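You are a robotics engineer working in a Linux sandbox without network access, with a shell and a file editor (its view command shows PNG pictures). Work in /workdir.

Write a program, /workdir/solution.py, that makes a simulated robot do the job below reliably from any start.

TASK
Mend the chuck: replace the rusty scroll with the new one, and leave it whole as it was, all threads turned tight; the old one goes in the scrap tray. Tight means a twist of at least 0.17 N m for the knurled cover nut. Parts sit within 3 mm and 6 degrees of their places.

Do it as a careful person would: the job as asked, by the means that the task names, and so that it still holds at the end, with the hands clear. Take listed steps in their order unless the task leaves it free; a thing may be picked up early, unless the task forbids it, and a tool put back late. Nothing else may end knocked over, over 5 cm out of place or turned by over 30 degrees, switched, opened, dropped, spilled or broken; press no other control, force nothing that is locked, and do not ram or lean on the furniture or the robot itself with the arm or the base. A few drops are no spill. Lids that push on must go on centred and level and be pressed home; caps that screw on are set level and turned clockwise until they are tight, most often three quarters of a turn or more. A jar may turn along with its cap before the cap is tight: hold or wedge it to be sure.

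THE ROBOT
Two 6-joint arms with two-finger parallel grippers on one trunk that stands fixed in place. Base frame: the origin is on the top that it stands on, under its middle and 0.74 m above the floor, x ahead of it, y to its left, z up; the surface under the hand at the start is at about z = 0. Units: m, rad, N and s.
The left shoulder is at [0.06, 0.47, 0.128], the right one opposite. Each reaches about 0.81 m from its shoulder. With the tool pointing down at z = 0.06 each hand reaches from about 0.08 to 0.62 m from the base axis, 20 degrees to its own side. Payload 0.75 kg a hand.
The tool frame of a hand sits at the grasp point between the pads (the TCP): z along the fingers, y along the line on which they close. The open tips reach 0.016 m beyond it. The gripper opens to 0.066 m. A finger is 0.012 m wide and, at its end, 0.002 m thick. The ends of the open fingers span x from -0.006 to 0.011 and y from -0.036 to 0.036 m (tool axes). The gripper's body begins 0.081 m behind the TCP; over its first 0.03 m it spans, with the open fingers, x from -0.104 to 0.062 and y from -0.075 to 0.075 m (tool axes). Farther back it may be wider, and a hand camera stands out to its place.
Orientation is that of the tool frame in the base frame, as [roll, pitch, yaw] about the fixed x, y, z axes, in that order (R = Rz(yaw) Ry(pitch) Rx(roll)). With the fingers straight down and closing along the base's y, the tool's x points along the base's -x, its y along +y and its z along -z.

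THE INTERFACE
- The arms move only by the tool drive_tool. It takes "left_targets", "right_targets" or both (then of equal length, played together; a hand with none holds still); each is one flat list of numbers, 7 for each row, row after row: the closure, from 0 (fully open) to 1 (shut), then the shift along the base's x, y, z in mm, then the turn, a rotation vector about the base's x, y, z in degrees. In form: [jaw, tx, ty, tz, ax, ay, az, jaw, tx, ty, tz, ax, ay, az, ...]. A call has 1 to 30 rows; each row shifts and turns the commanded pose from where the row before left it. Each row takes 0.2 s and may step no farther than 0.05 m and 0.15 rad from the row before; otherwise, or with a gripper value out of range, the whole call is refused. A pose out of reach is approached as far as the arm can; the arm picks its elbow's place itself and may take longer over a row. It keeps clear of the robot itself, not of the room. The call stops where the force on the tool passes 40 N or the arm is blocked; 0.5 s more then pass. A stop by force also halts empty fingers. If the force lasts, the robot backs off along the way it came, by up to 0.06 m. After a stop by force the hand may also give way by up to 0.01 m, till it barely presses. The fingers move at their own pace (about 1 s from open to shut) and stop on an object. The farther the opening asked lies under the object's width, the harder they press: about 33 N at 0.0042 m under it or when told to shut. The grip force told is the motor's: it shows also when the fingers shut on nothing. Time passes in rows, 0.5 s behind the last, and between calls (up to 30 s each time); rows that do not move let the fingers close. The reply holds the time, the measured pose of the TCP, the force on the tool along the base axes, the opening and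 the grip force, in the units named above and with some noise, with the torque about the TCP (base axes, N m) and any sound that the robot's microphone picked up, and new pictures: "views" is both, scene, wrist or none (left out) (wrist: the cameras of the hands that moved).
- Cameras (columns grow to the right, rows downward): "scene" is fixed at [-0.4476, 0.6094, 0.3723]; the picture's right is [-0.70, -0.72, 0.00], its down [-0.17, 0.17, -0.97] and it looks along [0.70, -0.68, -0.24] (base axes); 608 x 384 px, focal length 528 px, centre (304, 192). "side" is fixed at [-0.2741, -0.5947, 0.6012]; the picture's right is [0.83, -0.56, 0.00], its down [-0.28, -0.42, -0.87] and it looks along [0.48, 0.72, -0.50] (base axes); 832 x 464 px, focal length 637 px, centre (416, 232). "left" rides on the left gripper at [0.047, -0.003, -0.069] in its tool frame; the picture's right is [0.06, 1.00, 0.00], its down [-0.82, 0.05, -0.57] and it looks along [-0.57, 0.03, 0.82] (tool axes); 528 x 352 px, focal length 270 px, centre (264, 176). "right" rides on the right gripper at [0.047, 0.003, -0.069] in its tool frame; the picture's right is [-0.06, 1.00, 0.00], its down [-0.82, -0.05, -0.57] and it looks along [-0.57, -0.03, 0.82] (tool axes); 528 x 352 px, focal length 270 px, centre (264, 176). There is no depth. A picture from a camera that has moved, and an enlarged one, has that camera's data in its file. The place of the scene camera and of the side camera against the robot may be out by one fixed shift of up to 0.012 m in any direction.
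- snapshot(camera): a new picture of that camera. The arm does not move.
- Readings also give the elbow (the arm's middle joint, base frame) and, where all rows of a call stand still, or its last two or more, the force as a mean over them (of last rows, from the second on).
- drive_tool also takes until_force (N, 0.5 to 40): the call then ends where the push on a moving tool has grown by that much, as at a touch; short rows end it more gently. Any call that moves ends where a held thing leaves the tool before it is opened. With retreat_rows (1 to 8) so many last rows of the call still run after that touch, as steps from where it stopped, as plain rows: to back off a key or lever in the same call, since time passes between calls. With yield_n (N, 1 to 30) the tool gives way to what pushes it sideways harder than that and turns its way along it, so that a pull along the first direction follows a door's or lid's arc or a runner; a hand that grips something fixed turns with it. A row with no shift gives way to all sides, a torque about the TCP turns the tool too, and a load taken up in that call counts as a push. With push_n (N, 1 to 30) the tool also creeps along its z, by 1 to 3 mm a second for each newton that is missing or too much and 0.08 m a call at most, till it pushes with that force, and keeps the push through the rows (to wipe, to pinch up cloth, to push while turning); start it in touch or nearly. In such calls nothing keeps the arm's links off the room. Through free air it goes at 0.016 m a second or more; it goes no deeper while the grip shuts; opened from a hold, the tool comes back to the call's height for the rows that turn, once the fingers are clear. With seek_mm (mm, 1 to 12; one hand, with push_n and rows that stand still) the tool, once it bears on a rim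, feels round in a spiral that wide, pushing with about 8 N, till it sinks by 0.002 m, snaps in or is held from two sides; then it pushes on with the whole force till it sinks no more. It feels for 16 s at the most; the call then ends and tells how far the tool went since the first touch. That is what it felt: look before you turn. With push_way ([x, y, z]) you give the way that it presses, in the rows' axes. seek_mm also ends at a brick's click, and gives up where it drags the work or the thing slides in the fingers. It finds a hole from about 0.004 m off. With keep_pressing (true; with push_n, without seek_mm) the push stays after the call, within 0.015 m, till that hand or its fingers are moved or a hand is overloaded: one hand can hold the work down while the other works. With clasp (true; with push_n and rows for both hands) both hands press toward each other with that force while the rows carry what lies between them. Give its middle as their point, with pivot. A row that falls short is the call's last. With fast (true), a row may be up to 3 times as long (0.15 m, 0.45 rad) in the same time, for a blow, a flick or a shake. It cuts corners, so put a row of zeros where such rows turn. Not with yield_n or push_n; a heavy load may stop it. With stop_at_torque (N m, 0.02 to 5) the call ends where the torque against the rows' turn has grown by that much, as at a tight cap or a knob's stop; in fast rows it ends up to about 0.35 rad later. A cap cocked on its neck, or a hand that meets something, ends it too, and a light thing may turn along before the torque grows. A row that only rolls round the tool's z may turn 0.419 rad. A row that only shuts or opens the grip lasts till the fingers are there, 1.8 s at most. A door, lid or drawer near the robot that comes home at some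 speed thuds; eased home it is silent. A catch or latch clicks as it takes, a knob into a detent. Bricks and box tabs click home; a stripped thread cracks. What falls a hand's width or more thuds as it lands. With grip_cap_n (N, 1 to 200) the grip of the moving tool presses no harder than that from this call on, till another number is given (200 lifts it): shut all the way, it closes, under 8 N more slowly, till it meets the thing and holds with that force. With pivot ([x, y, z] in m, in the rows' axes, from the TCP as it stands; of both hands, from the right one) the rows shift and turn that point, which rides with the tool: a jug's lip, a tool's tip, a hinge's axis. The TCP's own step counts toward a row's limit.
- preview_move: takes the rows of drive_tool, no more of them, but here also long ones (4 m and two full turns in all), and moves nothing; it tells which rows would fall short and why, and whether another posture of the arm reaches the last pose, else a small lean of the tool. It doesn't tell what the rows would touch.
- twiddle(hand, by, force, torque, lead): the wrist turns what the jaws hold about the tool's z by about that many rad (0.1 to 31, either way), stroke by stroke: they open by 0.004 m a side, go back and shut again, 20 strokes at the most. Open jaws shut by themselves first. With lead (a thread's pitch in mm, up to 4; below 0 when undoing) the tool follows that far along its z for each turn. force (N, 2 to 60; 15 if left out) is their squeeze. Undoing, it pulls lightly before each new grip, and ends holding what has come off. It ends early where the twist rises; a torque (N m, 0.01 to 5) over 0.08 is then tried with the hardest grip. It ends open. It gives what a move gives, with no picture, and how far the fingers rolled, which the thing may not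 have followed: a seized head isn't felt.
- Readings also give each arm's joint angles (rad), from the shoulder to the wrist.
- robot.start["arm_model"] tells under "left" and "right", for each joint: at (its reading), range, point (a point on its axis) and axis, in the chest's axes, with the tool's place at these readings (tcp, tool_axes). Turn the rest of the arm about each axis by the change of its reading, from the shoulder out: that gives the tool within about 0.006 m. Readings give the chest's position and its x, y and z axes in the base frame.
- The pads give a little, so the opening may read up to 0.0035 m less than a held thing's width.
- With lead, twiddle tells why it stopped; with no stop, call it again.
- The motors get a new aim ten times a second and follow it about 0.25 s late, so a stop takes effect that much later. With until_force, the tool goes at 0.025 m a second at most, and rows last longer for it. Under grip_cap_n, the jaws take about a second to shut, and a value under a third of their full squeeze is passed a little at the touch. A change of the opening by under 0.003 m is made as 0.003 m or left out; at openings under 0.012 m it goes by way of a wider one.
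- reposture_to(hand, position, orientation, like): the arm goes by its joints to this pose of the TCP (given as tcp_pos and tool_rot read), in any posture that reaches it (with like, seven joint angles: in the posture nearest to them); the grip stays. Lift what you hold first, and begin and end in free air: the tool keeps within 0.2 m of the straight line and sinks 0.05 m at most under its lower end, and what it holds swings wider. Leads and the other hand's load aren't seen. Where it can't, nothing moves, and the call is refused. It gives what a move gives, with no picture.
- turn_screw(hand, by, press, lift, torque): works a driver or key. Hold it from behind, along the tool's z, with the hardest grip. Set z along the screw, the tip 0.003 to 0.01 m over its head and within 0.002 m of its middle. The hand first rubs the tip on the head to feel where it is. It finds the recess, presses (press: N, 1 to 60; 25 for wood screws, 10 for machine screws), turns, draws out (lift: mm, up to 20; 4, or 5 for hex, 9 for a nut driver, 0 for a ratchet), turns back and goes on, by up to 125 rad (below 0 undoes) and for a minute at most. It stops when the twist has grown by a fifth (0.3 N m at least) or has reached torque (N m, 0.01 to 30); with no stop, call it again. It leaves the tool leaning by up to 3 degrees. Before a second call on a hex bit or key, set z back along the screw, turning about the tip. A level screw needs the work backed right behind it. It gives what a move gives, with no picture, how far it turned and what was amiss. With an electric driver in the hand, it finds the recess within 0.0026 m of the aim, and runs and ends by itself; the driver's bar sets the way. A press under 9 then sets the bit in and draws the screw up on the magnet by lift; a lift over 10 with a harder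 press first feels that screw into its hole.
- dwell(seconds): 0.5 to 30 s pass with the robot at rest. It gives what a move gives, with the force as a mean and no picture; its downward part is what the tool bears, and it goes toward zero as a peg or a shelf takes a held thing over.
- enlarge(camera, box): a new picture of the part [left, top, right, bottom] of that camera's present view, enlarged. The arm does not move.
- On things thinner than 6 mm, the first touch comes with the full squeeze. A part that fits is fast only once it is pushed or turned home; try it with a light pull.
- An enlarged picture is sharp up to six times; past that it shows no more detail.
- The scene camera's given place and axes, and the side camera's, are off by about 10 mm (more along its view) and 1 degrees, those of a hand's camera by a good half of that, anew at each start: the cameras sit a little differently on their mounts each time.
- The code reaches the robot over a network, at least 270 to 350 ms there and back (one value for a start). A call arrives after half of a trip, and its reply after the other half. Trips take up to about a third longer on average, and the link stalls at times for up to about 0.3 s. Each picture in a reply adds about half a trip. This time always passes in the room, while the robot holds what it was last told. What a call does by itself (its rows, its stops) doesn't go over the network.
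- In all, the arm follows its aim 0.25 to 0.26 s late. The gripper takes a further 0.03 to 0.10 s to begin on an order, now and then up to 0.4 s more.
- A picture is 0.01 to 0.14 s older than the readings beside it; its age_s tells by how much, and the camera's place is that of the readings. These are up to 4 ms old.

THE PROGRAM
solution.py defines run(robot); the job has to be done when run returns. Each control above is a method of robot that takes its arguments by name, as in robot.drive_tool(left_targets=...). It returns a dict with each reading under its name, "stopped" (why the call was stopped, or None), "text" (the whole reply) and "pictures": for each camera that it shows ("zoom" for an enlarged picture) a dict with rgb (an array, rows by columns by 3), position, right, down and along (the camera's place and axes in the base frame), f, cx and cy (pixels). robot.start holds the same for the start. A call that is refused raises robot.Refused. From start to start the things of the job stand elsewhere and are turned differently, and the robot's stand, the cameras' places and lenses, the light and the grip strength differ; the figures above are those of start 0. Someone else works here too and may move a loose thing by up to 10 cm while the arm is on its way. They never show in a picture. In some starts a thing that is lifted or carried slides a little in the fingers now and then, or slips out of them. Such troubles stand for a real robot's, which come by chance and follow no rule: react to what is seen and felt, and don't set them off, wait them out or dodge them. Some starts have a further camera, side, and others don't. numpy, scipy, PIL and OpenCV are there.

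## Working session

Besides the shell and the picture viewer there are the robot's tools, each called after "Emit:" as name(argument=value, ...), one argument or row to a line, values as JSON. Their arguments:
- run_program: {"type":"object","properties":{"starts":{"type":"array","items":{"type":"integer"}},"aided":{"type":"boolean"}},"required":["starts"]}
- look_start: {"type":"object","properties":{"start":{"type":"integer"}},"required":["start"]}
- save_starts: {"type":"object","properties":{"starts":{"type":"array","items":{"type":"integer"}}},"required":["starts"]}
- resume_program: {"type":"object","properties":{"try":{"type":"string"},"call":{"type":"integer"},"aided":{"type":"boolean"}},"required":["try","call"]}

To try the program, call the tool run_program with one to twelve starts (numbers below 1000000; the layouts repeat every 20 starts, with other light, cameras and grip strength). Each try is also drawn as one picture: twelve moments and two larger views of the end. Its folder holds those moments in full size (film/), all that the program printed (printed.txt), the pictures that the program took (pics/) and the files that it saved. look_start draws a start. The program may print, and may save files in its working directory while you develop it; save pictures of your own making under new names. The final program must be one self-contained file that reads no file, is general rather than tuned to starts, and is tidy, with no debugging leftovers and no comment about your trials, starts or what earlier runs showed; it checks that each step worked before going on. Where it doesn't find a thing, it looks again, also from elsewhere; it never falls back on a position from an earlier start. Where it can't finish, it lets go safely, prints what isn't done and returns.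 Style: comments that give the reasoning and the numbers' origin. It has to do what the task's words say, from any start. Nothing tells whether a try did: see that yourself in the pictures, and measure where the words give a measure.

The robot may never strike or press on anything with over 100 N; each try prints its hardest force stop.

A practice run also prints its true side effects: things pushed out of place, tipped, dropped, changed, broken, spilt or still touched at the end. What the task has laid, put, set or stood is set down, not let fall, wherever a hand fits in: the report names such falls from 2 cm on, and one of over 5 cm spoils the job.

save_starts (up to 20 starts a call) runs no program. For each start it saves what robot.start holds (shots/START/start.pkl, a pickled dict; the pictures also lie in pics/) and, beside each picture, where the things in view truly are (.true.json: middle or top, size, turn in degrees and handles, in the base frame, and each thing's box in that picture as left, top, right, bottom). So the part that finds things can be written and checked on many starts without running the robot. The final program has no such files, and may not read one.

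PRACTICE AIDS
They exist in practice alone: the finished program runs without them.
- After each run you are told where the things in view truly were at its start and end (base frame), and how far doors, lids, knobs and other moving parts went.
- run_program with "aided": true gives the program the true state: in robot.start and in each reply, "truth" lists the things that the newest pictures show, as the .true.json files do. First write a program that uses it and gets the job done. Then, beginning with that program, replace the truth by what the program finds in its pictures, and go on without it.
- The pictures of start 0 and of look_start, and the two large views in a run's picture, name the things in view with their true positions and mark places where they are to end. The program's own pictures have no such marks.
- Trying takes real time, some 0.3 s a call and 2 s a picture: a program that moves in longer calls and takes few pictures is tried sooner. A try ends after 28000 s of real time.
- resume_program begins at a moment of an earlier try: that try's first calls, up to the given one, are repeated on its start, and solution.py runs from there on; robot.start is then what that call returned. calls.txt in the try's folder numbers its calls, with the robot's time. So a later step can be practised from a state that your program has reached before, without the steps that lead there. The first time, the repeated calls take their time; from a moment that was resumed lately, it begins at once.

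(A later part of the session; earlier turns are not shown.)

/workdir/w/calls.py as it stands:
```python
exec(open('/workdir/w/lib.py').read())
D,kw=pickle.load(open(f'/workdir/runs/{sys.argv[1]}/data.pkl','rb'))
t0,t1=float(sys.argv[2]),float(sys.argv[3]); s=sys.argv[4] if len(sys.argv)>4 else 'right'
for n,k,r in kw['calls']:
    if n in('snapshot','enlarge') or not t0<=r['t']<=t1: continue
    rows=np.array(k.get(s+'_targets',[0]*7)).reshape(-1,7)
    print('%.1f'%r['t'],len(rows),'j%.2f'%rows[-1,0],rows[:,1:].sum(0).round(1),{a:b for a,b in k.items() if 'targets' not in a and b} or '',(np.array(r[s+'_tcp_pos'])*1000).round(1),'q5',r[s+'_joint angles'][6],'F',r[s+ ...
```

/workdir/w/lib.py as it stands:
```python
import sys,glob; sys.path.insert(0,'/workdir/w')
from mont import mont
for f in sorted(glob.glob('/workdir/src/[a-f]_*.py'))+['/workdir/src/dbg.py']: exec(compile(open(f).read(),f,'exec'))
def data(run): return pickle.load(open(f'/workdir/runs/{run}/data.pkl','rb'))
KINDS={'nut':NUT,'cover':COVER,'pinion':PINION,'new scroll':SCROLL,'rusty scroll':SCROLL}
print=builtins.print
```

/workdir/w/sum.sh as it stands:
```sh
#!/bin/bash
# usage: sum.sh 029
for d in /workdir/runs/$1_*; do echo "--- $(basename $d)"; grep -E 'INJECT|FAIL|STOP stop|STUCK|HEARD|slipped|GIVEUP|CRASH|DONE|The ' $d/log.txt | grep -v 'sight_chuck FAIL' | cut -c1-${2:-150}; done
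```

Emit:
run_program(
  starts=[60,61,62,63,64,65,66,67,68,72,74,77],
  aided=true,
)

```text
start 60: the program ran to its end; ended at 2795 s after 1736 calls; force stops 0; side effects: none; picture: runs/038_start60/film.png
truly, at the start (base frame, m): new scroll middle [0.262, -0.243, 0.016], turned 164.0 degrees; green back cover middle [0.17, 0.0, 0.1], turned -90.0 degrees; bevel pinion middle [0.226, 0.0, 0.077], turned 89.0 degrees; bevel pinion middle [0.142, 0.049, 0.077], turned -150.0 degrees; bevel pinion middle [0.142, -0.049, 0.077], turned 151.0 degrees; knurled cover nut middle [0.198, -0.048, 0.1], turned -90.0 degrees; knurled cover nut middle [0.198, 0.048, 0.1], turned -90.0 degrees; knurled cover nut middle [0.114, 0.0, 0.1], turned -90.0 degrees; scrap top [0.2, 0.28, 0.004], turned -90.0 degrees; leaflet middle [0.44, -0.061, 0.133], turned -91.0 degrees; scrap tray middle [0.2, 0.28, 0.016], turned -90.0 degrees
truly, at the end (base frame, m): new scroll middle [0.17, 0.0, 0.071], turned -143.0 degrees; green back cover middle [0.17, 0.001, 0.1], turned -90.0 degrees; bevel pinion middle [0.227, 0.001, 0.077], turned 90.0 degrees; bevel pinion middle [0.142, 0.05, 0.077], turned -151.0 degrees; bevel pinion middle [0.142, -0.049, 0.077], turned 150.0 degrees; knurled cover nut middle [0.198, -0.048, 0.1], turned -99.0 degrees; knurled cover nut middle [0.198, 0.048, 0.1], turned 65.0 degrees; knurled cover nut middle [0.114, 0.0, 0.1], turned -172.0 degrees; rusty scroll middle [0.204, 0.281, 0.02], turned -69.0 degrees; scrap top [0.2, 0.28, 0.004], turned -90.0 degrees; scrap tray middle [0.2, 0.28, 0.016], turned -90.0 degrees; box of nitrile gloves middle [0.53, 0.48, 0.033], turned -85.0 degrees; lid middle [0.55, -0.56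, 0.153], turned -90.0 degrees; leaflet middle [0.44, -0.061, 0.133], turned -91.0 degrees; penetrating oil can middle [0.55, -0.56, 0.081], turned -90.0 degrees
The nut slipped out of the fingers.
The nut slipped out of the fingers.
The nut slipped out of the fingers.
The pinion slipped out of the fingers.
The rusty scroll slipped out of the fingers.
The pinion slipped out of the fingers.
The pinion slipped out of the fingers.
The pinion slipped out of the fingers.
The nut slipped out of the fingers.
DONE 2500s real, 101 cpu

start 61: the program ran to its end; ended at 2617 s after 1404 calls; force stops 0; side effects: none; picture: runs/038_start61/film.png
truly, at the start (base frame, m): new scroll middle [0.202, -0.231, 0.016], turned -36.0 degrees; green back cover middle [0.17, 0.0, 0.1], turned -90.0 degrees; bevel pinion middle [0.226, 0.0, 0.077], turned 89.0 degrees; bevel pinion middle [0.142, 0.049, 0.077], turned -150.0 degrees; bevel pinion middle [0.142, -0.049, 0.077], turned 151.0 degrees; knurled cover nut middle [0.198, -0.048, 0.1], turned -90.0 degrees; knurled cover nut middle [0.198, 0.048, 0.1], turned -90.0 degrees; knurled cover nut middle [0.114, 0.0, 0.1], turned -90.0 degrees; scrap top [0.2, 0.28, 0.004], turned -90.0 degrees; leaflet middle [0.476, 0.022, 0.133], turned -77.0 degrees; scrap tray middle [0.2, 0.28, 0.016], turned -90.0 degrees; box of nitrile gloves middle [0.53, 0.48, 0.033], turned -85.0 degrees
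truly, at the end (base frame, m): new scroll middle [0.17, 0.001, 0.071], turned 22.0 degrees; green back cover middle [0.17, 0.001, 0.1], turned -90.0 degrees; bevel pinion middle [0.227, 0.001, 0.077], turned 91.0 degrees; bevel pinion middle [0.142, 0.05, 0.077], turned -150.0 degrees; bevel pinion middle [0.142, -0.049, 0.077], turned -30.0 degrees; knurled cover nut middle [0.217, -0.142, 0.008], turned 68.0 degrees; knurled cover nut middle [0.198, 0.048, 0.1], turned -123.0 degrees; knurled cover nut middle [0.049, -0.05, 0.012], turned -51.0 degrees; rusty scroll middle [0.203, 0.278, 0.02], turned -66.0 degrees; scrap top [0.2, 0.28, 0.004], turned -90.0 degrees; scrap tray middle [0.2, 0.28, 0.016], turned -90.0 degrees; lid middle [0.55, -0.56, 0.153], turned -90.0 degrees; box of nitrile gloves middle [0.53, 0.48, 0.033], turned -85.0 degrees; penetrating oil can middle [0.55, -0.56, 0.081], turned -90.0 degrees
The pinion slipped out of the fingers.
The pinion slipped out of the fingers.
The new scroll slipped out of the fingers.
The pinion slipped out of the fingers.
The pinion slipped out of the fingers.
The pinion slipped out of the fingers.
The cover slipped out of the fingers.
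The nut slipped out of the fingers.
The nut slipped out of the fingers.
GIVEUP in 16 nut : the nut is not in sight

start 62: the program ran to its end; ended at 2686 s after 1679 calls; force stops 0; side effects: none; picture: runs/038_start62/film.png
truly, at the start (base frame, m): new scroll middle [0.183, -0.228, 0.016], turned 120.0 degrees; green back cover middle [0.17, 0.0, 0.1], turned -90.0 degrees; bevel pinion middle [0.226, 0.0, 0.077], turned 89.0 degrees; bevel pinion middle [0.142, 0.049, 0.077], turned -150.0 degrees; bevel pinion middle [0.142, -0.049, 0.077], turned 151.0 degrees; knurled cover nut middle [0.198, -0.048, 0.1], turned -90.0 degrees; knurled cover nut middle [0.198, 0.048, 0.1], turned -90.0 degrees; knurled cover nut middle [0.114, 0.0, 0.1], turned -90.0 degrees; scrap top [0.2, 0.28, 0.004], turned -90.0 degrees; leaflet middle [0.413, -0.043, 0.133], turned -98.0 degrees; scrap tray middle [0.2, 0.28, 0.016], turned -90.0 degrees
truly, at the end (base frame, m): new scroll middle [0.169, 0.0, 0.071], turned 97.0 degrees; green back cover middle [0.17, 0.0, 0.1], turned -90.0 degrees; bevel pinion middle [0.227, 0.001, 0.077], turned -90.0 degrees; bevel pinion middle [0.142, 0.05, 0.077], turned 29.0 degrees; bevel pinion middle [0.141, -0.049, 0.077], turned 150.0 degrees; knurled cover nut middle [0.198, -0.048, 0.1], turned 173.0 degrees; knurled cover nut middle [0.198, 0.048, 0.1], turned 110.0 degrees; knurled cover nut middle [0.115, 0.0, 0.1], turned -86.0 degrees; rusty scroll middle [0.204, 0.28, 0.02], turned -69.0 degrees; scrap top [0.2, 0.28, 0.004], turned -90.0 degrees; scrap tray middle [0.2, 0.28, 0.016], turned -90.0 degrees; lid middle [0.55, -0.56, 0.153], turned -90.0 degrees; box of nitrile gloves middle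 [0.53, 0.48, 0.033], turned -85.0 degrees; penetrating oil can middle [0.55, -0.56, 0.081], turned -90.0 degrees; leaflet middle [0.413, -0.043, 0.133], turned -98.0 degrees
The nut slipped out of the fingers.
The nut slipped out of the fingers.
The nut slipped out of the fingers.
The pinion slipped out of the fingers.
The pinion slipped out of the fingers.
The new scroll slipped out of the fingers.
The new scroll slipped out of the fingers.
The pinion slipped out of the fingers.
The pinion slipped out of the fingers.
The nut slipped out of the fingers.
The nut slipped out of the fingers.
The nut slipped out of the fingers.
DONE 2540s real, 82 cpu

start 63: the program ran to its end; ended at 1130 s after 636 calls; force stops 0; side effects: none; picture: runs/038_start63/film.png
truly, at the start (base frame, m): new scroll middle [0.22, -0.183, 0.016], turned -11.0 degrees; green back cover middle [0.17, 0.0, 0.1], turned -90.0 degrees; bevel pinion middle [0.142, 0.049, 0.077], turned -150.0 degrees; bevel pinion middle [0.142, -0.049, 0.077], turned 151.0 degrees; knurled cover nut middle [0.198, -0.048, 0.1], turned -90.0 degrees; knurled cover nut middle [0.198, 0.048, 0.1], turned -90.0 degrees; knurled cover nut middle [0.114, 0.0, 0.1], turned -90.0 degrees; scrap top [0.2, 0.28, 0.004], turned -90.0 degrees; leaflet middle [0.428, 0.113, 0.133], turned -96.0 degrees; scrap tray middle [0.2, 0.28, 0.016], turned -90.0 degrees; box of nitrile gloves middle [0.53, 0.48, 0.033], turned -85.0 degrees
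truly, at the end (base frame, m): new scroll middle [0.22, -0.183, 0.016], turned -11.0 degrees; green back cover middle [0.359, -0.207, 0.012], turned -166.0 degrees; bevel pinion middle [0.158, -0.262, 0.009], turned -97.0 degrees; bevel pinion middle [0.054, -0.209, 0.009], turned -131.0 degrees; bevel pinion middle [0.246, -0.287, 0.009], turned 93.0 degrees; knurled cover nut middle [0.125, -0.196, 0.008], turned 9.0 degrees; knurled cover nut middle [0.103, -0.141, 0.008], turned 179.0 degrees; knurled cover nut middle [0.046, -0.139, 0.008], turned 82.0 degrees; rusty scroll middle [0.171, 0.0, 0.09], turned -88.0 degrees; scrap top [0.2, 0.28, 0.004], turned -90.0 degrees; scrap tray middle [0.2, 0.28, 0.016], turned -90.0 degrees; leaflet middle [0.428, 0.113, 0.133], turned -96.0 degrees; lid middle [0.55, -0.56, 0.153], turned -90.0 degrees; box of nitrile gloves middle [0.53, 0.48, 0.033], turned -85.0 degrees; penetrating oil can middle [0.55, -0.56, 0.081], turned -90.0 degrees
The nut slipped out of the fingers.
The rusty scroll slipped out of the fingers.
GIVEUP in 9 put the rusty scroll in the tray : the rusty scroll is not in sight

start 64: the program ran to its end; ended at 2448 s after 1433 calls; force stops 0; side effects: none; picture: runs/038_start64/film.png
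truly, at the start (base frame, m): new scroll middle [0.233, -0.188, 0.016], turned 141.0 degrees; green back cover middle [0.17, -0.05, 0.1], turned -90.0 degrees; bevel pinion middle [0.226, -0.05, 0.077], turned 89.0 degrees; bevel pinion middle [0.142, -0.001, 0.077], turned -150.0 degrees; bevel pinion middle [0.142, -0.099, 0.077], turned 151.0 degrees; knurled cover nut middle [0.198, -0.098, 0.1], turned -90.0 degrees; knurled cover nut middle [0.198, -0.002, 0.1], turned -90.0 degrees; knurled cover nut middle [0.114, -0.05, 0.1], turned -90.0 degrees; scrap top [0.2, 0.23, 0.004], turned -90.0 degrees; leaflet middle [0.459, -0.068, 0.133], turned -80.0 degrees; scrap tray middle [0.2, 0.23, 0.016], turned -90.0 degrees
truly, at the end (base frame, m): new scroll middle [0.17, -0.05, 0.071], turned 159.0 degrees; green back cover middle [0.171, -0.05, 0.1], turned -90.0 degrees; bevel pinion middle [0.226, -0.05, 0.077], turned -89.0 degrees; bevel pinion middle [0.142, 0.0, 0.077], turned 29.0 degrees; bevel pinion middle [0.319, 0.038, 0.009], turned -124.0 degrees; knurled cover nut middle [0.198, -0.098, 0.1], turned 59.0 degrees; knurled cover nut middle [0.198, -0.002, 0.1], turned -89.0 degrees; knurled cover nut middle [0.115, -0.05, 0.1], turned -83.0 degrees; rusty scroll middle [0.204, 0.231, 0.02], turned -75.0 degrees; scrap top [0.2, 0.229, 0.004], turned -90.0 degrees; scrap tray middle [0.2, 0.229, 0.016], turned -90.0 degrees; box of nitrile gloves middle [0.53, 0.43, 0.033], turned -85.0 degrees; lid middle [0.55, -0.61, 0.153], turned -90.0 degrees; leaflet middle [0.459, -0.068, 0.133], turned -80.0 degrees; penetrating oil can middle [0.55, -0.61, 0.081], turned -90.0 degrees
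The nut slipped out of the fingers.
The nut slipped out of the fingers.
The pinion slipped out of the fingers.
The pinion slipped out of the fingers.
The pinion slipped out of the fingers.
The rusty scroll slipped out of the fingers.
The new scroll slipped out of the fingers.
The cover slipped out of the fingers.
The nut slipped out of the fingers.
DONE 2262s real, 87 cpu

start 65: the program ran to its end; ended at 2416 s after 1419 calls; force stops 0; side effects: none; picture: runs/038_start65/film.png
truly, at the start (base frame, m): new scroll middle [0.256, -0.43, 0.016], turned -180.0 degrees; green back cover middle [0.17, -0.1, 0.1], turned -90.0 degrees; bevel pinion middle [0.226, -0.1, 0.077], turned 89.0 degrees; bevel pinion middle [0.142, -0.051, 0.077], turned -150.0 degrees; bevel pinion middle [0.142, -0.149, 0.077], turned 151.0 degrees; knurled cover nut middle [0.198, -0.148, 0.1], turned -90.0 degrees; knurled cover nut middle [0.198, -0.052, 0.1], turned -90.0 degrees; knurled cover nut middle [0.114, -0.1, 0.1], turned -90.0 degrees; scrap top [0.2, 0.18, 0.004], turned -90.0 degrees; box of nitrile gloves middle [0.53, 0.38, 0.033], turned -85.0 degrees; leaflet middle [0.449, -0.125, 0.133], turned -87.0 degrees; lid middle [0.55, -0.66, 0.153], turned -90.0 degrees
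truly, at the end (base frame, m): new scroll middle [0.17, -0.1, 0.071], turned 83.0 degrees; green back cover middle [0.171, -0.1, 0.1], turned -90.0 degrees; bevel pinion middle [0.227, -0.099, 0.077], turned 90.0 degrees; bevel pinion middle [0.142, -0.051, 0.077], turned -150.0 degrees; bevel pinion middle [0.142, -0.149, 0.077], turned 150.0 degrees; knurled cover nut middle [0.198, -0.148, 0.1], turned -98.0 degrees; knurled cover nut middle [0.198, -0.052, 0.1], turned 136.0 degrees; knurled cover nut middle [0.115, -0.1, 0.1], turned -39.0 degrees; rusty scroll middle [0.201, 0.18, 0.02], turned -74.0 degrees; scrap top [0.2, 0.178, 0.004], turned -90.0 degrees; scrap tray middle [0.2, 0.178, 0.016], turned -90.0 degrees; leaflet middle [0.449, -0.125, 0.133], turned -87.0 degrees; box of nitrile gloves middle [0.53, 0.38, 0.033], turned -85.0 degrees; lid middle [0.55, -0.66, 0.153], turned -90.0 degrees
The nut slipped out of the fingers.
The new scroll slipped out of the fingers.
The new scroll slipped out of the fingers.
The pinion slipped out of the fingers.
The pinion slipped out of the fingers.
The nut slipped out of the fingers.
The nut slipped out of the fingers.
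DONE 2277s real, 114 cpu

start 66: the program ran to its end; ended at 1437 s after 789 calls; force stops 1, the hardest at 44 N; side effects: none; picture: runs/038_start66/film.png
truly, at the start (base frame, m): new scroll middle [0.197, -0.258, 0.016], turned -77.0 degrees; green back cover middle [0.17, -0.05, 0.1], turned -90.0 degrees; bevel pinion middle [0.226, -0.05, 0.077], turned 89.0 degrees; bevel pinion middle [0.142, -0.001, 0.077], turned -150.0 degrees; bevel pinion middle [0.142, -0.099, 0.077], turned 151.0 degrees; knurled cover nut middle [0.198, -0.098, 0.1], turned -90.0 degrees; knurled cover nut middle [0.198, -0.002, 0.1], turned -90.0 degrees; knurled cover nut middle [0.115, -0.05, 0.1], turned -90.0 degrees; scrap top [0.2, 0.23, 0.004], turned -90.0 degrees; leaflet middle [0.457, -0.157, 0.133], turned -109.0 degrees; scrap tray middle [0.2, 0.23, 0.016], turned -90.0 degrees
truly, at the end (base frame, m): new scroll middle [0.148, -0.272, 0.016], turned 40.0 degrees; green back cover middle [0.061, -0.249, 0.012], turned -59.0 degrees; bevel pinion middle [0.247, -0.349, 0.009], turned 168.0 degrees; bevel pinion middle [0.293, -0.424, 0.009], turned -125.0 degrees; bevel pinion middle [0.273, -0.511, 0.009], turned 39.0 degrees; knurled cover nut middle [0.245, -0.183, 0.008], turned 103.0 degrees; knurled cover nut middle [0.334, -0.026, 0.008], turned -125.0 degrees; knurled cover nut middle [0.048, -0.146, 0.008], turned 178.0 degrees; rusty scroll middle [0.207, 0.234, 0.02], turned -74.0 degrees; scrap top [0.201, 0.229, 0.004], turned -90.0 degrees; scrap tray middle [0.201, 0.229, 0.016], turned -90.0 degrees; box of nitrile gloves middle [0.53, 0.43, 0.033], turned -85.0 degrees; leaflet middle [0.457, -0.157, 0.133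], turned -109.0 degrees; lid middle [0.55, -0.61, 0.153], turned -90.0 degrees; penetrating oil can middle [0.55, -0.61, 0.081], turned -90.0 degrees
The nut slipped out of the fingers.
The nut slipped out of the fingers.
The cover slipped out of the fingers.
The pinion slipped out of the fingers.
The new scroll slipped out of the fingers.
GIVEUP in 10 new scroll : the new scroll is not in sight

start 67: the program ran to its end; ended at 2519 s after 1462 calls; force stops 1, the hardest at 50 N; side effects: none; picture: runs/038_start67/film.png
truly, at the start (base frame, m): new scroll middle [0.143, -0.202, 0.016], turned 15.0 degrees; green back cover middle [0.17, 0.0, 0.1], turned -90.0 degrees; bevel pinion middle [0.226, 0.0, 0.077], turned 89.0 degrees; bevel pinion middle [0.142, 0.049, 0.077], turned -150.0 degrees; bevel pinion middle [0.142, -0.049, 0.077], turned 151.0 degrees; knurled cover nut middle [0.198, -0.048, 0.1], turned -90.0 degrees; knurled cover nut middle [0.198, 0.048, 0.1], turned -90.0 degrees; knurled cover nut middle [0.114, 0.0, 0.1], turned -90.0 degrees; scrap top [0.2, 0.28, 0.004], turned -90.0 degrees; leaflet middle [0.42, -0.051, 0.133], turned -93.0 degrees; scrap tray middle [0.2, 0.28, 0.016], turned -90.0 degrees
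truly, at the end (base frame, m): new scroll middle [0.17, 0.001, 0.071], turned -67.0 degrees; green back cover middle [0.17, 0.0, 0.1], turned -90.0 degrees; bevel pinion middle [0.226, 0.0, 0.077], turned 90.0 degrees; bevel pinion middle [0.142, 0.05, 0.077], turned 30.0 degrees; bevel pinion middle [0.142, -0.048, 0.077], turned 145.0 degrees; knurled cover nut middle [0.198, -0.048, 0.1], turned -145.0 degrees; knurled cover nut middle [0.198, 0.048, 0.1], turned 61.0 degrees; knurled cover nut middle [0.115, 0.0, 0.1], turned -86.0 degrees; rusty scroll middle [0.207, 0.282, 0.02], turned -68.0 degrees; scrap top [0.2, 0.28, 0.004], turned -90.0 degrees; scrap tray middle [0.2, 0.28, 0.016], turned -90.0 degrees; lid middle [0.55, -0.56, 0.153], turned -90.0 degrees; box of nitrile gloves middle [0.53, 0.48, 0.033], turned -85.0 degrees; penetrating oil can middle [0.55, -0.56, 0.081], turned -90.0 degrees; leaflet middle [0.42, -0.051, 0.133], turned -93.0 degrees
The nut slipped out of the fingers.
The new scroll slipped out of the fingers.
The new scroll slipped out of the fingers.
The pinion slipped out of the fingers.
The pinion slipped out of the fingers.
The nut slipped out of the fingers.
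DONE 2493s real, 141 cpu

start 68: the program ran to its end; ended at 2351 s after 1480 calls; force stops 0; side effects: none; picture: runs/038_start68/film.png
truly, at the start (base frame, m): new scroll middle [0.258, -0.315, 0.016], turned -37.0 degrees; green back cover middle [0.17, -0.05, 0.1], turned -90.0 degrees; bevel pinion middle [0.226, -0.05, 0.077], turned 89.0 degrees; bevel pinion middle [0.142, -0.001, 0.077], turned -150.0 degrees; bevel pinion middle [0.142, -0.099, 0.077], turned 151.0 degrees; knurled cover nut middle [0.198, -0.098, 0.1], turned -90.0 degrees; knurled cover nut middle [0.198, -0.002, 0.1], turned -90.0 degrees; knurled cover nut middle [0.115, -0.05, 0.1], turned -90.0 degrees; scrap top [0.2, 0.23, 0.004], turned -90.0 degrees; leaflet middle [0.46, 0.001, 0.133], turned -82.0 degrees; scrap tray middle [0.2, 0.23, 0.016], turned -90.0 degrees
truly, at the end (base frame, m): new scroll middle [0.17, -0.05, 0.071], turned 20.0 degrees; green back cover middle [0.17, -0.05, 0.1], turned -90.0 degrees; bevel pinion middle [0.225, -0.05, 0.077], turned -88.0 degrees; bevel pinion middle [0.142, 0.0, 0.077], turned -151.0 degrees; bevel pinion middle [0.142, -0.099, 0.077], turned 149.0 degrees; knurled cover nut middle [0.198, -0.098, 0.1], turned 171.0 degrees; knurled cover nut middle [0.198, -0.002, 0.1], turned 148.0 degrees; knurled cover nut middle [0.115, -0.05, 0.1], turned 172.0 degrees; rusty scroll middle [0.206, 0.231, 0.02], turned -68.0 degrees; scrap top [0.2, 0.23, 0.004], turned -90.0 degrees; scrap tray middle [0.2, 0.23, 0.016], turned -90.0 degrees; box of nitrile gloves middle [0.53, 0.43, 0.033], turned -85.0 degrees; lid middle [0.55, -0.61, 0.153], turned -90.0 degrees
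The nut slipped out of the fingers.
The rusty scroll slipped out of the fingers.
The pinion slipped out of the fingers.
The pinion slipped out of the fingers.
The pinion slipped out of the fingers.
The pinion slipped out of the fingers.
The pinion slipped out of the fingers.
The nut slipped out of the fingers.
The nut slipped out of the fingers.
DONE 2271s real, 54 cpu

start 72: the program ran to its end; ended at 900 s after 509 calls; force stops 3, the hardest at 59 N; side effects: none; picture: runs/038_start72/film.png
truly, at the start (base frame, m): new scroll middle [0.16, -0.34, 0.016], turned 170.0 degrees; green back cover middle [0.12, -0.1, 0.1], turned -90.0 degrees; bevel pinion middle [0.176, -0.1, 0.077], turned 89.0 degrees; bevel pinion middle [0.092, -0.051, 0.077], turned -150.0 degrees; bevel pinion middle [0.092, -0.149, 0.077], turned 151.0 degrees; knurled cover nut middle [0.148, -0.148, 0.1], turned -90.0 degrees; knurled cover nut middle [0.148, -0.052, 0.1], turned -90.0 degrees; knurled cover nut middle [0.065, -0.1, 0.1], turned -90.0 degrees; scrap top [0.15, 0.18, 0.004], turned -90.0 degrees; lid middle [0.5, -0.66, 0.153], turned -90.0 degrees; leaflet middle [0.351, -0.187, 0.133], turned -95.0 degrees; box of nitrile gloves middle [0.48, 0.38, 0.033], turned -85.0 degrees; penetrating oil can middle [0.5, -0.66, 0.081], turned -90.0 degrees; scrap tray middle [0.15, 0.18, 0.016], turned -90.0 degrees
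truly, at the end (base frame, m): new scroll middle [0.16, -0.34, 0.016], turned 170.0 degrees; green back cover middle [0.272, -0.511, 0.012], turned 171.0 degrees; bevel pinion middle [0.399, -0.528, 0.009], turned 75.0 degrees; bevel pinion middle [0.525, -0.426, 0.009], turned -75.0 degrees; bevel pinion middle [0.092, -0.149, 0.077], turned 151.0 degrees; knurled cover nut middle [0.169, -0.244, 0.008], turned 68.0 degrees; knurled cover nut middle [0.21, 0.028, 0.008], turned -149.0 degrees; knurled cover nut middle [0.043, -0.24, 0.008], turned -78.0 degrees; rusty scroll middle [0.12, -0.1, 0.071], turned -90.0 degrees; scrap top [0.15, 0.18, 0.004], turned -90.0 degrees; leaflet middle [0.433, -0.211, 0.133], turned -76.0 degrees; box of nitrile gloves middle [0.48, 0.38, 0.033], turned -85.0 degrees; scrap tray middle [0.15, 0.18, 0.016], turned -90.0 degrees; lid middle [0.5, -0.66, 0.153], turned -90.0 degrees; penetrating oil can middle [0.5, -0.66, 0.081], turned -90.0 degrees
The pinion slipped out of the fingers.
The pinion slipped out of the fingers.
GIVEUP in 7 pinion : the right arm is held up on its way

start 74: the program ran to its end; ended at 2548 s after 1521 calls; force stops 0; side effects: none; picture: runs/038_start74/film.png
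truly, at the start (base frame, m): new scroll middle [0.091, -0.283, 0.016], turned -45.0 degrees; green back cover middle [0.17, 0.0, 0.1], turned -90.0 degrees; bevel pinion middle [0.142, 0.049, 0.077], turned -150.0 degrees; bevel pinion middle [0.142, -0.049, 0.077], turned 151.0 degrees; knurled cover nut middle [0.198, -0.048, 0.1], turned -90.0 degrees; knurled cover nut middle [0.198, 0.048, 0.1], turned -90.0 degrees; knurled cover nut middle [0.114, 0.0, 0.1], turned -90.0 degrees; scrap top [0.2, 0.28, 0.004], turned -90.0 degrees; leaflet middle [0.418, -0.1, 0.133], turned -82.0 degrees; scrap tray middle [0.2, 0.28, 0.016], turned -90.0 degrees
truly, at the end (base frame, m): new scroll middle [0.169, 0.0, 0.071], turned 52.0 degrees; green back cover middle [0.17, 0.0, 0.1], turned -90.0 degrees; bevel pinion middle [0.142, 0.05, 0.077], turned -151.0 degrees; bevel pinion middle [0.142, -0.049, 0.077], turned 150.0 degrees; knurled cover nut middle [0.198, -0.048, 0.1], turned -162.0 degrees; knurled cover nut middle [0.198, 0.048, 0.1], turned 85.0 degrees; knurled cover nut middle [0.115, 0.0, 0.1], turned -88.0 degrees; rusty scroll middle [0.206, 0.288, 0.02], turned -70.0 degrees; scrap top [0.201, 0.28, 0.004], turned -90.0 degrees; scrap tray middle [0.201, 0.28, 0.016], turned -90.0 degrees; box of nitrile gloves middle [0.53, 0.48, 0.033], turned -85.0 degrees; lid middle [0.55, -0.56, 0.153], turned -90.0 degrees; leaflet middle [0.418, -0.1, 0.133], turned -82.0 degrees; penetrating oil can middle [0.55, -0.56, 0.081], turned -90.0 degrees
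The nut slipped out of the fingers.
The nut slipped out of the fingers.
The nut slipped out of the fingers.
The pinion slipped out of the fingers.
The new scroll slipped out of the fingers.
The new scroll slipped out of the fingers.
The pinion slipped out of the fingers.
The pinion slipped out of the fingers.
The pinion slipped out of the fingers.
The cover slipped out of the fingers.
DONE 2344s real, 85 cpu

start 77: the program ran to its end; ended at 1156 s after 630 calls; force stops 0; side effects: sc worn was dropped, not set down; picture: runs/038_start77/film.png
truly, at the start (base frame, m): new scroll middle [0.094, -0.259, 0.016], turned 82.0 degrees; green back cover middle [0.17, -0.1, 0.1], turned -90.0 degrees; bevel pinion middle [0.226, -0.1, 0.077], turned 89.0 degrees; bevel pinion middle [0.142, -0.051, 0.077], turned -150.0 degrees; bevel pinion middle [0.142, -0.149, 0.077], turned 151.0 degrees; knurled cover nut middle [0.198, -0.148, 0.1], turned -90.0 degrees; knurled cover nut middle [0.198, -0.052, 0.1], turned -90.0 degrees; knurled cover nut middle [0.115, -0.1, 0.1], turned -90.0 degrees; scrap top [0.2, 0.18, 0.004], turned -90.0 degrees; leaflet middle [0.447, -0.114, 0.133], turned -93.0 degrees; box of nitrile gloves middle [0.53, 0.38, 0.033], turned -85.0 degrees; scrap tray middle [0.2, 0.18, 0.016], turned -90.0 degrees
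truly, at the end (base frame, m): new scroll middle [0.094, -0.259, 0.016], turned 82.0 degrees; green back cover middle [0.284, -0.414, 0.012], turned -135.0 degrees; bevel pinion middle [0.202, -0.268, 0.009], turned 91.0 degrees; bevel pinion middle [0.405, -0.442, 0.009], turned -103.0 degrees; bevel pinion middle [0.325, -0.525, 0.009], turned 38.0 degrees; knurled cover nut middle [0.251, -0.316, 0.011], turned -135.0 degrees; knurled cover nut middle [0.265, -0.226, 0.008], turned 83.0 degrees; knurled cover nut middle [0.026, -0.15, 0.008], turned -43.0 degrees; rusty scroll middle [0.107, 0.108, 0.016], turned 171.0 degrees; scrap top [0.221, 0.216, 0.004], turned -100.0 degrees; scrap tray middle [0.221, 0.216, 0.016], turned -100.0 degrees; leaflet middle [0.447, -0.114, 0.133], turned -93.0 degrees; box of nitrile gloves middle [0.53, 0.38, 0.033], turned -85.0 degrees; lid middle [0.55, -0.66, 0.153], turned -90.0 degrees
The nut slipped out of the fingers.
The rusty scroll slipped out of the fingers.
GIVEUP in 9 put the rusty scroll in the tray : the rusty scroll is not in sight
```

```bash
cd /workdir && w/sum.sh 038 170 | grep -v 'slipped out'
```

```text
--- 038_start60
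  317 #160   INJECT nut at r46 seat16 fall41
  556 #290    INJECT nut at r56 seat1 fall18
  596 #314   holds_down FAIL [-0.1  0.9 10.6] [ 0.  -0.1 -3.4]
  599 #317    INJECT nut at r56 seat1 fall27
  647 #350   holds_down FAIL [ 0.2 -0.3 11.3] [ 0.2  1.  -3.9]
  939 #530    INJECT pinion at r56 seat1 fall40
 1159 #672    INJECT rusty scroll at r1 seat1 fall25
 1264 #745    INJECT new scroll at r1 seat1 fall29
 1281 #752  enter FAIL
 1286 #757    INJECT new scroll at r0 seat0 fall30
 1296 #764   descend FAIL e[ 2.4  0.   6.1  0.6 -0.3 -0.3] F[ -0.2 -11.7  15.7]
 1297 #765  enter FAIL
 1423 #858   INJECT pinion at r378 seat431 fall21
 1448 #876    INJECT pinion at r375 seat429 fall11
 1552 #953   INJECT pinion at r49 seat7 fall25
 1580 #968  pick FAIL w0.0000 g26
 1586 #973   inspect pinion FAIL pic67 s0.39/49 [139.0 -59.2 77.0 y63 t0.0] true [ 108 -129    9] y-50 t93 d
 1606 #980   inspect pinion FAIL pic69 s0.45/62 [258.2 32.0 9.1 y-4 t3.2] true [227   1  77] y90 t90 d
 1782 #1099   inspect nut FAIL pic80 s0.47/104 [300.8 -85.2 0.0 y-45 t0.0] true [294 -93   8] y111 t0 d
 1822 #1119    INJECT nut at r56 seat3 fall23
 1903 #1160   inspect nut FAIL pic86 s0.46/101 [299.8 -84.1 0.0 y-101 t0.0] true [291 -92   8] y-67 t0 d
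 2795 #1736  DONE 2500s real, 101 cpu
--- 038_start61
  802 #461   INJECT pinion at r171 seat195 fall15
  818 #469   inspect pinion FAIL pic29 s0.43/65 [120.5 -164.0 9.2 y165 t3.0] true [ 129 -226    9] y98 t93 d
  942 #534    INJECT pinion at r56 seat0 fall32
 1176 #688    INJECT new scroll at r3 seat3 fall21
 1194 #696  enter FAIL
 1198 #700    INJECT new scroll at r1 seat1 fall36
 1304 #785   INJECT pinion at r55 seat1 fall23
 1381 #843    INJECT pinion at r295 seat351 fall17
 1469 #911   INJECT pinion at r119 seat72 fall29
 1557 #978   INJECT cover at r6 seat6 fall28
 1646 #1041    INJECT nut at r54 seat15 fall22
 1769 #1112    INJECT nut at r56 seat1 fall7
 1984 #1236    INJECT nut at r55 seat5 fall19
 1996 #1238    HEARD thud
 2010 #1245   inspect nut FAIL pic97 s0.51/85 [112.0 -1.9 98.0 y1 t0.0] true [198  48 100] y-123 t0 d
 2046 #1255   inspect nut FAIL pic100 s0.48/118 [54.6 -49.6 11.8 y-138 t90.0] true [ 49 -50  12] y-51 t90 d
 2062 #1259   inspect nut FAIL pic101 s0.46/127 [372.0 18.9 6.5 y10 t55.5] true [198  48 100] y-123 t0 d
 2096 #1266   inspect nut FAIL pic103 s0.44/142 [115.6 76.9 6.5 y-133 t55.9] true [198  48 100] y-123 t0 d
 2120 #1272   inspect nut FAIL pic105 s0.46/87 [244.1 2.7 11.7 y-93 t89.8] true [198  48 100] y-123 t0 d
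 2156 #1279   inspect nut FAIL pic107 s0.57/165 [167.0 -95.4 11.8 y-51 t90.2] true [ 217 -142    8] y68 t0 d
 2195 #1295   descend FAIL e[-1.5 -0.1 91.4  0.1  0.4 -0.3] F[0.3 0.  2.6]
 2195 #1295  pick FAIL w0.0416 g0
 2224 #1305   inspect nut FAIL pic110 s0.61/160 [58.0 -50.8 10.6 y39 t98.2] true [ 49 -50  12] y-51 t90 d
 2247 #1312   inspect nut FAIL pic112 s0.43/115 [298.4 73.4 6.5 y151 t56.2] true [198  48 100] y-123 t0 d
 2269 #1316   inspect nut FAIL pic113 s0.57/129 [170.8 75.9 6.5 y59 t56.1] true [198  48 100] y-123 t0 d
 2269 #1316   inspect nut FAIL pic113 s0.70/161 [112.6 270.1 6.7 y-0 t57.4] true [198  48 100] y-123 t0 d
 2332 #1333   inspect nut FAIL pic118 s0.41/119 [52.7 -48.2 11.7 y-139 t89.8] true [ 49 -50  12] y-51 t90 d
 2358 #1340   inspect nut FAIL pic120 s0.57/67 [209.3 161.1 6.5 y-116 t56.0] true [198  48 100] y-123 t0 d
 2368 #1343   inspect nut FAIL pic121 s0.44/112 [256.9 47.0 6.5 y88 t56.2] true [198  48 100] y-123 t0 d
 2411 #1352   inspect nut FAIL pic123 s0.72/18 [50.1 -50.3 11.9 y73 t90.3] true [ 49 -50  12] y-51 t90 d
 2428 #1356   inspect nut FAIL pic124 s0.44/165 [391.3 -65.9 6.5 y4 t55.9] true [ 217 -142    8] y68 t0 d
 2446 #1360   inspect nut FAIL pic125 s0.42/149 [358.0 103.8 11.8 y130 t90.0] true [198  48 100] y-123 t0 d
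 2500 #1373   inspect nut FAIL pic129 s0.53/160 [-80.6 -380.8 12.2 y85 t91.4] true [ 49 -50  12] y-51 t90 d
 2538 #1385   inspect nut FAIL pic132 s0.38/127 [51.0 -48.1 11.8 y139 t90.0] true [ 49 -50  12] y-51 t90 d
 2548 #1388   inspect nut FAIL pic133 s0.40/159 [393.6 -28.5 11.8 y-80 t90.0] true [ 217 -142    8] y68 t0 d
 2565 #1392   inspect nut FAIL pic134 s0.39/117 [224.7 67.5 6.5 y95 t56.1] true [198  48 100] y-123 t0 d
 2596 #1399   inspect nut FAIL pic136 s0.55/128 [157.0 -406.8 6.8 y-133 t57.8] true [ 217 -142    8] y68 t0 d
 2608 #1402  GIVEUP in 16 nut : the nut is not in sight
--- 038_start62
  305 #162   INJECT nut at r57 seat2 fall24
  356 #196   holds_down FAIL [-0.3  0.9 12.8] [-1.1 -5.3 -4.9]
  554 #311    INJECT nut at r158 seat141 fall11
  560 #316  set_down FAIL
  568 #320    INJECT nut at r261 seat238 fall8
  784 #456   INJECT nut at r244 seat213 fall43
  802 #464   inspect nut FAIL pic31 s0.47/88 [96.0 -230.9 0.0 y-111 t0.0] true [ 103 -263    8] y40 t0 d
  939 #552    INJECT pinion at r166 seat193 fall11
 1026 #612    INJECT pinion at r423 seat479 fall20
 1260 #767   INJECT new scroll at r0 seat0 fall36
 1302 #799    INJECT new scroll at r0 seat0 fall43
 1402 #880    INJECT pinion at r56 seat1 fall25
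 1495 #947    INJECT pinion at r55 seat1 fall35
 1519 #965  pick FAIL w0.0000 g26
 1525 #970   inspect pinion FAIL pic77 s0.44/66 [124.4 53.8 77.0 y-57 t0.0] true [ 86 124   9] y-132 t93 d
 1851 #1188    INJECT nut at r56 seat1 fall8
 1870 #1195    STOP stopped in row 10 (right hand): the held thing left the tool; the commanded pose is now the measured one
 1915 #1217   holds_down FAIL [-0.   0.5 14.2] [ -2.9 -12.1  -3. ]
 2124 #1349    STOP stopped in row 9 (right hand): the held thing left the tool; the commanded pose is now the measured one
 2130 #1354   inspect nut FAIL pic103 s0.53/163 [50.3 -170.5 0.0 y104 t0.0] true [  73 -165   12] y116 t90 d
 2193 #1391   inspect nut FAIL pic106 s0.55/155 [64.2 -162.7 0.0 y22 t0.0] true [  75 -159   11] y107 t57 d
 2685 #1679  DONE 2540s real, 82 cpu
--- 038_start63
  318 #166   INJECT nut at r139 seat193 fall36
  335 #174   inspect nut FAIL pic21 s0.61/117 [141.2 -132.1 0.0 y-64 t0.0] true [ 125 -129   12] y-114 t90 d
  356 #181   inspect nut FAIL pic23 s0.47/168 [66.7 82.6 6.5 y-98 t56.1] true [114   0 100] y-90 t0 d
 1070 #609    INJECT rusty scroll at r13 seat13 fall30
 1083 #617   inspect rusty scroll FAIL pic43 s0.60/162 [169.2 5.2 55.5 y1 t0.0] true [171   0  90] y-88 t4 d
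 1118 #633  GIVEUP in 9 put the rusty scroll in the tray : the rusty scroll is not in sight
--- 038_start64
  332 #171    INJECT nut at r171 seat177 fall11
  745 #409   INJECT nut at r102 seat64 fall43
  858 #486    INJECT pinion at r56 seat1 fall16
  885 #508   INJECT pinion at r57 seat14 fall26
  897 #516   inspect pinion FAIL pic34 s0.57/92 [232.5 -59.5 110.7 y175 t3.0] true [223 -50  77] y-91 t90 d
  949 #533   inspect pinion FAIL pic39 s0.45/92 [16.1 56.8 9.2 y101 t2.9] true [142  -1  77] y-150 t90 d
  995 #546   inspect pinion FAIL pic43 s0.17/89 [183.4 57.7 9.2 y-119 t3.4] true [142  -1  77] y-150 t90 d
 1102 #604    INJECT pinion at r55 seat1 fall30
 1246 #698    INJECT rusty scroll at r2 seat2 fall41
 1334 #757   STOP stopped in row 7 (right hand): the held thing left the tool; the commanded pose is now the measured one
 1590 #943   INJECT cover at r44 seat44 fall31
 1606 #951   inspect cover FAIL pic81 s0.31/181 [155.2 -78.9 101.5 y-1 t0.0] true [ 147 -202    9] y-80 t11 d
 1765 #1049       HEARD thud
 1918 #1140   inspect nut FAIL pic93 s0.47/156 [47.2 -144.4 0.0 y65 t0.0] true [  45 -166   11] y68 t57 d
 2252 #1328     INJECT nut at r55 seat0 fall10
 2448 #1433  DONE 2262s real, 87 cpu
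--- 038_start65
  289 #152   INJECT nut at r45 seat25 fall31
  324 #171   descend FAIL e[ 1.3  2.9  7.4  0.9 -0.6  0.4] F[-0.6  3.4 20.3]
  324 #171  pick FAIL w0.0411 g0
 1071 #642    INJECT new scroll at r0 seat0 fall39
 1113 #669    INJECT new scroll at r0 seat0 fall35
 1193 #736   INJECT pinion at r160 seat130 fall16
 1295 #807    INJECT pinion at r55 seat1 fall23
 1712 #1080    INJECT nut at r60 seat8 fall29
 1735 #1089   inspect nut FAIL pic83 s0.43/83 [116.4 -101.8 98.0 y-1 t0.0] true [198 -52 100] y136 t0 d
 1764 #1098   inspect nut FAIL pic86 s0.54/157 [71.0 -145.7 0.0 y0 t0.2] true [  69 -145    8] y99 t180 d
 1780 #1102   inspect nut FAIL pic87 s0.33/141 [340.6 62.9 6.5 y-1 t55.7] true [198 -52 100] y136 t0 d
 1815 #1109   inspect nut FAIL pic89 s0.60/156 [66.6 -148.6 16.1 y180 t179.7] true [  69 -145    8] y99 t180 d
 1854 #1124    INJECT nut at r111 seat64 fall11
 1874 #1135   inspect nut FAIL pic93 s0.53/150 [70.7 -146.4 0.0 y180 t0.0] true [  70 -146    8] y100 t180 d
 1895 #1142   inspect nut FAIL pic95 s0.54/35 [307.1 -15.1 6.5 y168 t56.1] true [198 -52 100] y136 t0 d
 1908 #1146   inspect nut FAIL pic96 s0.59/104 [72.8 -146.4 0.0 y-0 t0.2] true [  70 -146    8] y100 t180 d
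 2255 #1329   INJECT nut at r53 seat4 fall11
 2416 #1419  DONE 2277s real, 114 cpu
--- 038_start66
  514 #279   INJECT nut at r132 seat92 fall20
  742 #405   INJECT nut at r146 seat90 fall34
  825 #456    INJECT cover at r0 seat0 fall35
  898 #506    INJECT pinion at r56 seat0 fall38
 1177 #688   INJECT new scroll at r41 seat41 fall29
 1194 #696   inspect new scroll FAIL pic49 s0.40/170 [159.1 -82.9 101.5 y32 t0.0] true [ 146 -271   16] y40 t180 d
 1230 #710   inspect new scroll FAIL pic53 s0.47/159 [140.7 -283.2 3.1 y-0 t3.7] true [ 146 -271   16] y40 t180 d
 1251 #719   inspect new scroll FAIL pic56 s0.59/167 [136.0 -268.9 3.6 y0 t4.4] true [ 146 -271   16] y40 t180 d
 1282 #730   inspect new scroll FAIL pic59 s0.49/168 [128.4 -258.5 3.4 y0 t4.0] true [ 146 -271   16] y40 t180 d
 1307 #740   descend FAIL e[ 2.9 -0.4 18.1  0.4 -0.6 -0.1] F[ -2.7 -10.4  36.8]
 1307 #740  pick FAIL w0.0633 g0
 1308 #741  STOP stopped in row 2 (right hand): the force on the tool passed its limit at 44 N (the readings are from after the
 1314 #745   inspect new scroll FAIL pic62 s0.59/180 [131.8 -267.2 3.0 y-1 t7.6] true [ 148 -272   16] y40 t180 d
 1329 #751   inspect new scroll FAIL pic64 s0.57/158 [145.5 -267.2 11.5 y-1 t13.9] true [ 148 -272   16] y40 t180 d
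 1349 #758   inspect new scroll FAIL pic66 s0.57/179 [131.6 -267.5 10.5 y1 t12.6] true [ 148 -272   16] y40 t180 d
 1383 #770   inspect new scroll FAIL pic70 s0.59/165 [138.1 -269.4 3.7 y0 t4.4] true [ 148 -272   16] y40 t180 d
 1410 #780   inspect new scroll FAIL pic73 s0.47/179 [130.4 -258.7 3.5 y0 t4.2] true [ 148 -272   16] y40 t180 d
 1430 #787  GIVEUP in 10 new scroll : the new scroll is not in sight
--- 038_start67
  300 #160   INJECT nut at r48 seat70 fall44
  333 #177   descend FAIL e[ 1.2  2.1 10.1  1.1 -0.6  0.2] F[-0.4  5.3 23.2]
  333 #177  pick FAIL w0.0417 g0
  383 #196   descend FAIL e[ 0.2  1.5 11.   0.8  0.3 -0.3] F[ 2.3 -0.8 16.5]
  383 #196  pick FAIL w0.0422 g1
  412 #207   descend FAIL e[ 0.1  2.  13.   1.5 -0.3 -0.1] F[-4.3 -9.6 20.2]
  412 #207  pick FAIL w0.0411 g0
 1051 #594   STOP stopped in row 1 (right hand): the force on the tool passed its limit at 50 N (the readings are from after the
 1180 #679    INJECT new scroll at r0 seat0 fall29
 1232 #719  enter FAIL
 1243 #729    INJECT new scroll at r0 seat0 fall36
 1480 #892   INJECT pinion at r53 seat11 fall29
 1490 #894   HEARD thud
 1498 #901   inspect pinion FAIL pic72 s0.44/77 [134.0 -57.6 110.7 y61 t3.0] true [142  50  77] y30 t90 d
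 1582 #942    INJECT pinion at r53 seat3 fall25
 1693 #1026   inspect nut FAIL pic87 s0.47/116 [269.3 -101.2 0.0 y115 t0.0] true [ 277 -101   11] y-51 t57 d
 1713 #1032   inspect nut FAIL pic89 s0.56/106 [268.8 -82.6 6.5 y-112 t56.0] true [ 277 -101   11] y-51 t57 d
 1729 #1036   inspect nut FAIL pic90 s0.47/156 [320.2 -166.0 11.8 y82 t89.9] true [ 277 -101   11] y-51 t57 d
 1752 #1042   inspect nut FAIL pic92 s0.49/118 [236.8 49.3 6.6 y90 t56.8] true [ 277 -101   11] y-51 t57 d
 1780 #1048   inspect nut FAIL pic94 s0.54/118 [269.0 -81.9 6.4 y-115 t55.1] true [ 277 -101   11] y-51 t57 d
 1812 #1055   inspect nut FAIL pic96 s0.59/116 [271.2 -83.4 6.5 y-124 t56.3] true [ 277 -101   11] y-51 t57 d
 1865 #1076    INJECT nut at r149 seat172 fall18
 2518 #1462  DONE 2493s real, 141 cpu
--- 038_start68
  690 #379   INJECT nut at r60 seat6 fall24
  740 #411   holds_down FAIL [ 0.7 -0.4 10.6] [-0.5 -0.9 -3.6]
 1015 #593    INJECT rusty scroll at r2 seat2 fall21
 1161 #698    INJECT pinion at r187 seat145 fall19
 1201 #727   INJECT pinion at r55 seat2 fall25
 1308 #809    INJECT pinion at r55 seat1 fall23
 1351 #845   INJECT pinion at r56 seat1 fall23
 1454 #924    INJECT pinion at r55 seat1 fall22
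 1551 #1001    INJECT cover at r0 seat0 fall7
 1601 #1027    INJECT nut at r51 seat30 fall22
 1608 #1028    HEARD thud
 2132 #1349    INJECT nut at r149 seat94 fall17
 2351 #1480  DONE 2271s real, 54 cpu
--- 038_start72
  823 #467    INJECT pinion at r56 seat0 fall38
  852 #489   INJECT pinion at r532 seat586 fall34
  867 #492   STOP stopped in row 4 (right hand): the force on the tool passed its limit at 59 N (the readings are from after the
  877 #499   inspect pinion FAIL pic31 s0.50/92 [511.3 -417.7 9.2 y62 t3.0] true [ 525 -426    9] y-75 t93 d
  892 #504    STOP stopped in row 12 (right hand): the force on the tool passed its limit at 59 N (the readings are from after th
  894 #506    STOP stopped in row 3 (right hand): the force on the tool passed its limit at 56 N (the readings are from after the
  896 #507  GIVEUP in 7 pinion : the right arm is held up on its way
--- 038_start74
  312 #158   INJECT nut at r59 seat83 fall39
  347 #176   descend FAIL e[ 0.   0.9 11.4  0.5 -0.8  0.2] F[ 0.2  5.6 19.1]
  347 #176  pick FAIL w0.0418 g0
  372 #188   descend FAIL e[ 1.1  3.3  9.1  1.  -0.  -0.5] F[ 0.6 -2.6 19.3]
  372 #188  pick FAIL w0.0418 g0
  413 #207   INJECT nut at r107 seat135 fall33
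  435 #216   inspect nut FAIL pic25 s0.46/128 [213.7 -63.8 0.0 y34 t0.0] true [ 220 -112    8] y-121 t180 d
  871 #463   INJECT nut at r109 seat53 fall47
  890 #471   inspect nut FAIL pic33 s0.39/104 [204.7 -81.2 0.0 y-163 t0.0] true [ 227 -151    8] y151 t180 d
 1152 #633    INJECT pinion at r56 seat1 fall31
 1334 #747    INJECT new scroll at r0 seat0 fall24
 1360 #766    INJECT new scroll at r1 seat1 fall16
 1463 #844    INJECT pinion at r58 seat2 fall19
 1491 #865    INJECT pinion at r56 seat2 fall24
 1659 #979    INJECT pinion at r55 seat1 fall17
 1678 #993  pick FAIL w0.0000 g25
 1684 #998   inspect pinion FAIL pic74 s0.39/46 [116.8 -42.1 77.0 y64 t0.0] true [142  50  77] y-151 t90 d
 1816 #1082   INJECT cover at r1 seat1 fall17
 2154 #1297   INJECT nut at r56 seat1 fall9
 2387 #1429   INJECT nut at r54 seat2 fall11
 2548 #1521  DONE 2344s real, 85 cpu
--- 038_start77
  714 #386   INJECT nut at r99 seat47 fall40
  731 #394   inspect nut FAIL pic25 s0.52/56 [204.6 -190.0 0.0 y-131 t0.0] true [ 265 -226    8] y83 t0 d
  750 #401   inspect nut FAIL pic27 s0.56/160 [369.0 -127.3 11.8 y85 t89.8] true [ 265 -226    8] y83 t0 d
  764 #405   inspect nut FAIL pic28 s0.50/143 [268.6 -58.0 6.6 y90 t56.6] true [ 265 -226    8] y83 t0 d
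 1095 #603    INJECT rusty scroll at r57 seat57 fall35
 1108 #611   inspect rusty scroll FAIL pic45 s0.35/183 [188.2 -43.7 101.5 y1 t0.0]  d
 1143 #627  GIVEUP in 9 put the rusty scroll in the tray : the rusty scroll is not in sight
```

```bash
cd /workdir && awk '$1>=1015 && $1<=1075' runs/038_start67/log.txt | cut -c1-200; python3 w/calls.py 038_start67 1040 1056 | cut -c1-220
```

```text
 1029 #580    measure_held pic38 s0.58/60 rel [-18.3  -0.5   8.2] 0.0 [132.0 -43.5 123.1 y63 t0.4] true [143 -47 123] y137 t91
 1029 #580  free_spot [280.0 -408.0 9.2 y-13 t3.0]
 1038 #583   measure_held pic39 s0.70/61 rel [-18.5  -0.7   8.7] 0.2 [282.0 -405.4 41.2 y-13 t4.3] true [ 274 -417   40] y31 t94
 1047 #591   touch e[-0.2 -0.3  1.8] F[-7.4 -1.3 23.4]
 1051 #594   STOP stopped in row 1 (right hand): the force on the tool passed its limit at 50 N (the readings are from after the
 1052 #595  == 9 put the rusty scroll in the tray cp call 595
 1072 #604  find_tray [0.18  0.288 0.   ] true [200 280  16] y-90 t0
1040.6 1 j1.00 [ -3.1  -0.8 -12.5  -0.3   0.9   0.4]  [ 256.5 -412.9   37. ] q5 0.565 F [0.4, 1.9, 2.5] Tz 0.01 w 0.0148 32.8  
1041.6 1 j1.00 [-2.6 -0.5 -8.3 -0.   0.2  0.3]  [ 254.6 -413.3   28.3] q5 0.564 F [0.6, 0.7, 2.7] Tz -0.08 w 0.0148 32.9  
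1042.7 1 j1.00 [-0.7 -0.1 -2.7  0.  -0.   0.1]  [ 253.5 -413.7   25.4] q5 0.564 F [0.7, 0.4, 2.2] Tz -0.07 w 0.0148 32.9  
1043.7 1 j1.00 [ 0.5  0.3 -2.7  0.  -0.1  0.1]  [ 254.1 -413.5   22.9] q5 0.564 F [-0.4, 0.6, 2.5] Tz -0.12 w 0.0148 32.9  
1044.8 1 j1.00 [-0.2  0.1 -3.  -0.   0.   0.1]  [ 254.5 -413.3   20.1] q5 0.564 F [1.4, -0.4, 2.9] Tz -0.04 w 0.0146 33.2  
1045.8 1 j1.00 [-0.7 -0.1 -3.   0.   0.  -0.3]  [ 253.7 -413.6   16.6] q5 0.564 F [0.2, 0.0, 5.1] Tz 0.01 w 0.0146 33.3  
1046.9 1 j1.00 [ 0.6 -0.2 -3.  -0.1 -0.1  0.1]  [ 253.7 -413.6   16.4] q5 0.564 F [-7.4, -1.3, 23.4] Tz 0.07 w 0.0146 32.9  
1048.3 2 j0.70 [0. 0. 0. 0. 0. 0.]  [ 253.  -415.4   16.3] q5 0.564 F [-8.1, -2.7, 29.3] Tz 0.12 w 0.0187 0.1  
1050.0 4 j0.70 [0. 0. 0. 0. 0. 0.]  [ 253.  -415.4   16.3] q5 0.564 F [-7.8, -2.6, 30.6] Tz 0.09 w 0.0187 0.0  
1051.1 2 j0.45 [0. 0. 0. 0. 0. 0.]  [ 252.  -419.9   17.1] q5 0.555 F [0.5, 1.9, 0.1] Tz 0.01 w 0.0286 0.7 row 1 (right hand): the force on the tool passed its limit at 50 N (the reading 
1052.5 2 j0.45 [ 5.6  1.7 42.1  0.5 -1.5 -0. ]  [ 254.7 -419.6   54.1] q5 0.55 F [-0.3, -0.4, -5.1] Tz 0.0 w 0.0355 0.1  
1055.8 12 j0.45 [ -4.6  33.  244.3   0.8   3.3  12.6]  [ 254.9 -385.8  299.7] q5 0.417 F [-3.1, -1.7, -4.9] Tz -0.07 w 0.0355 0.1  
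```

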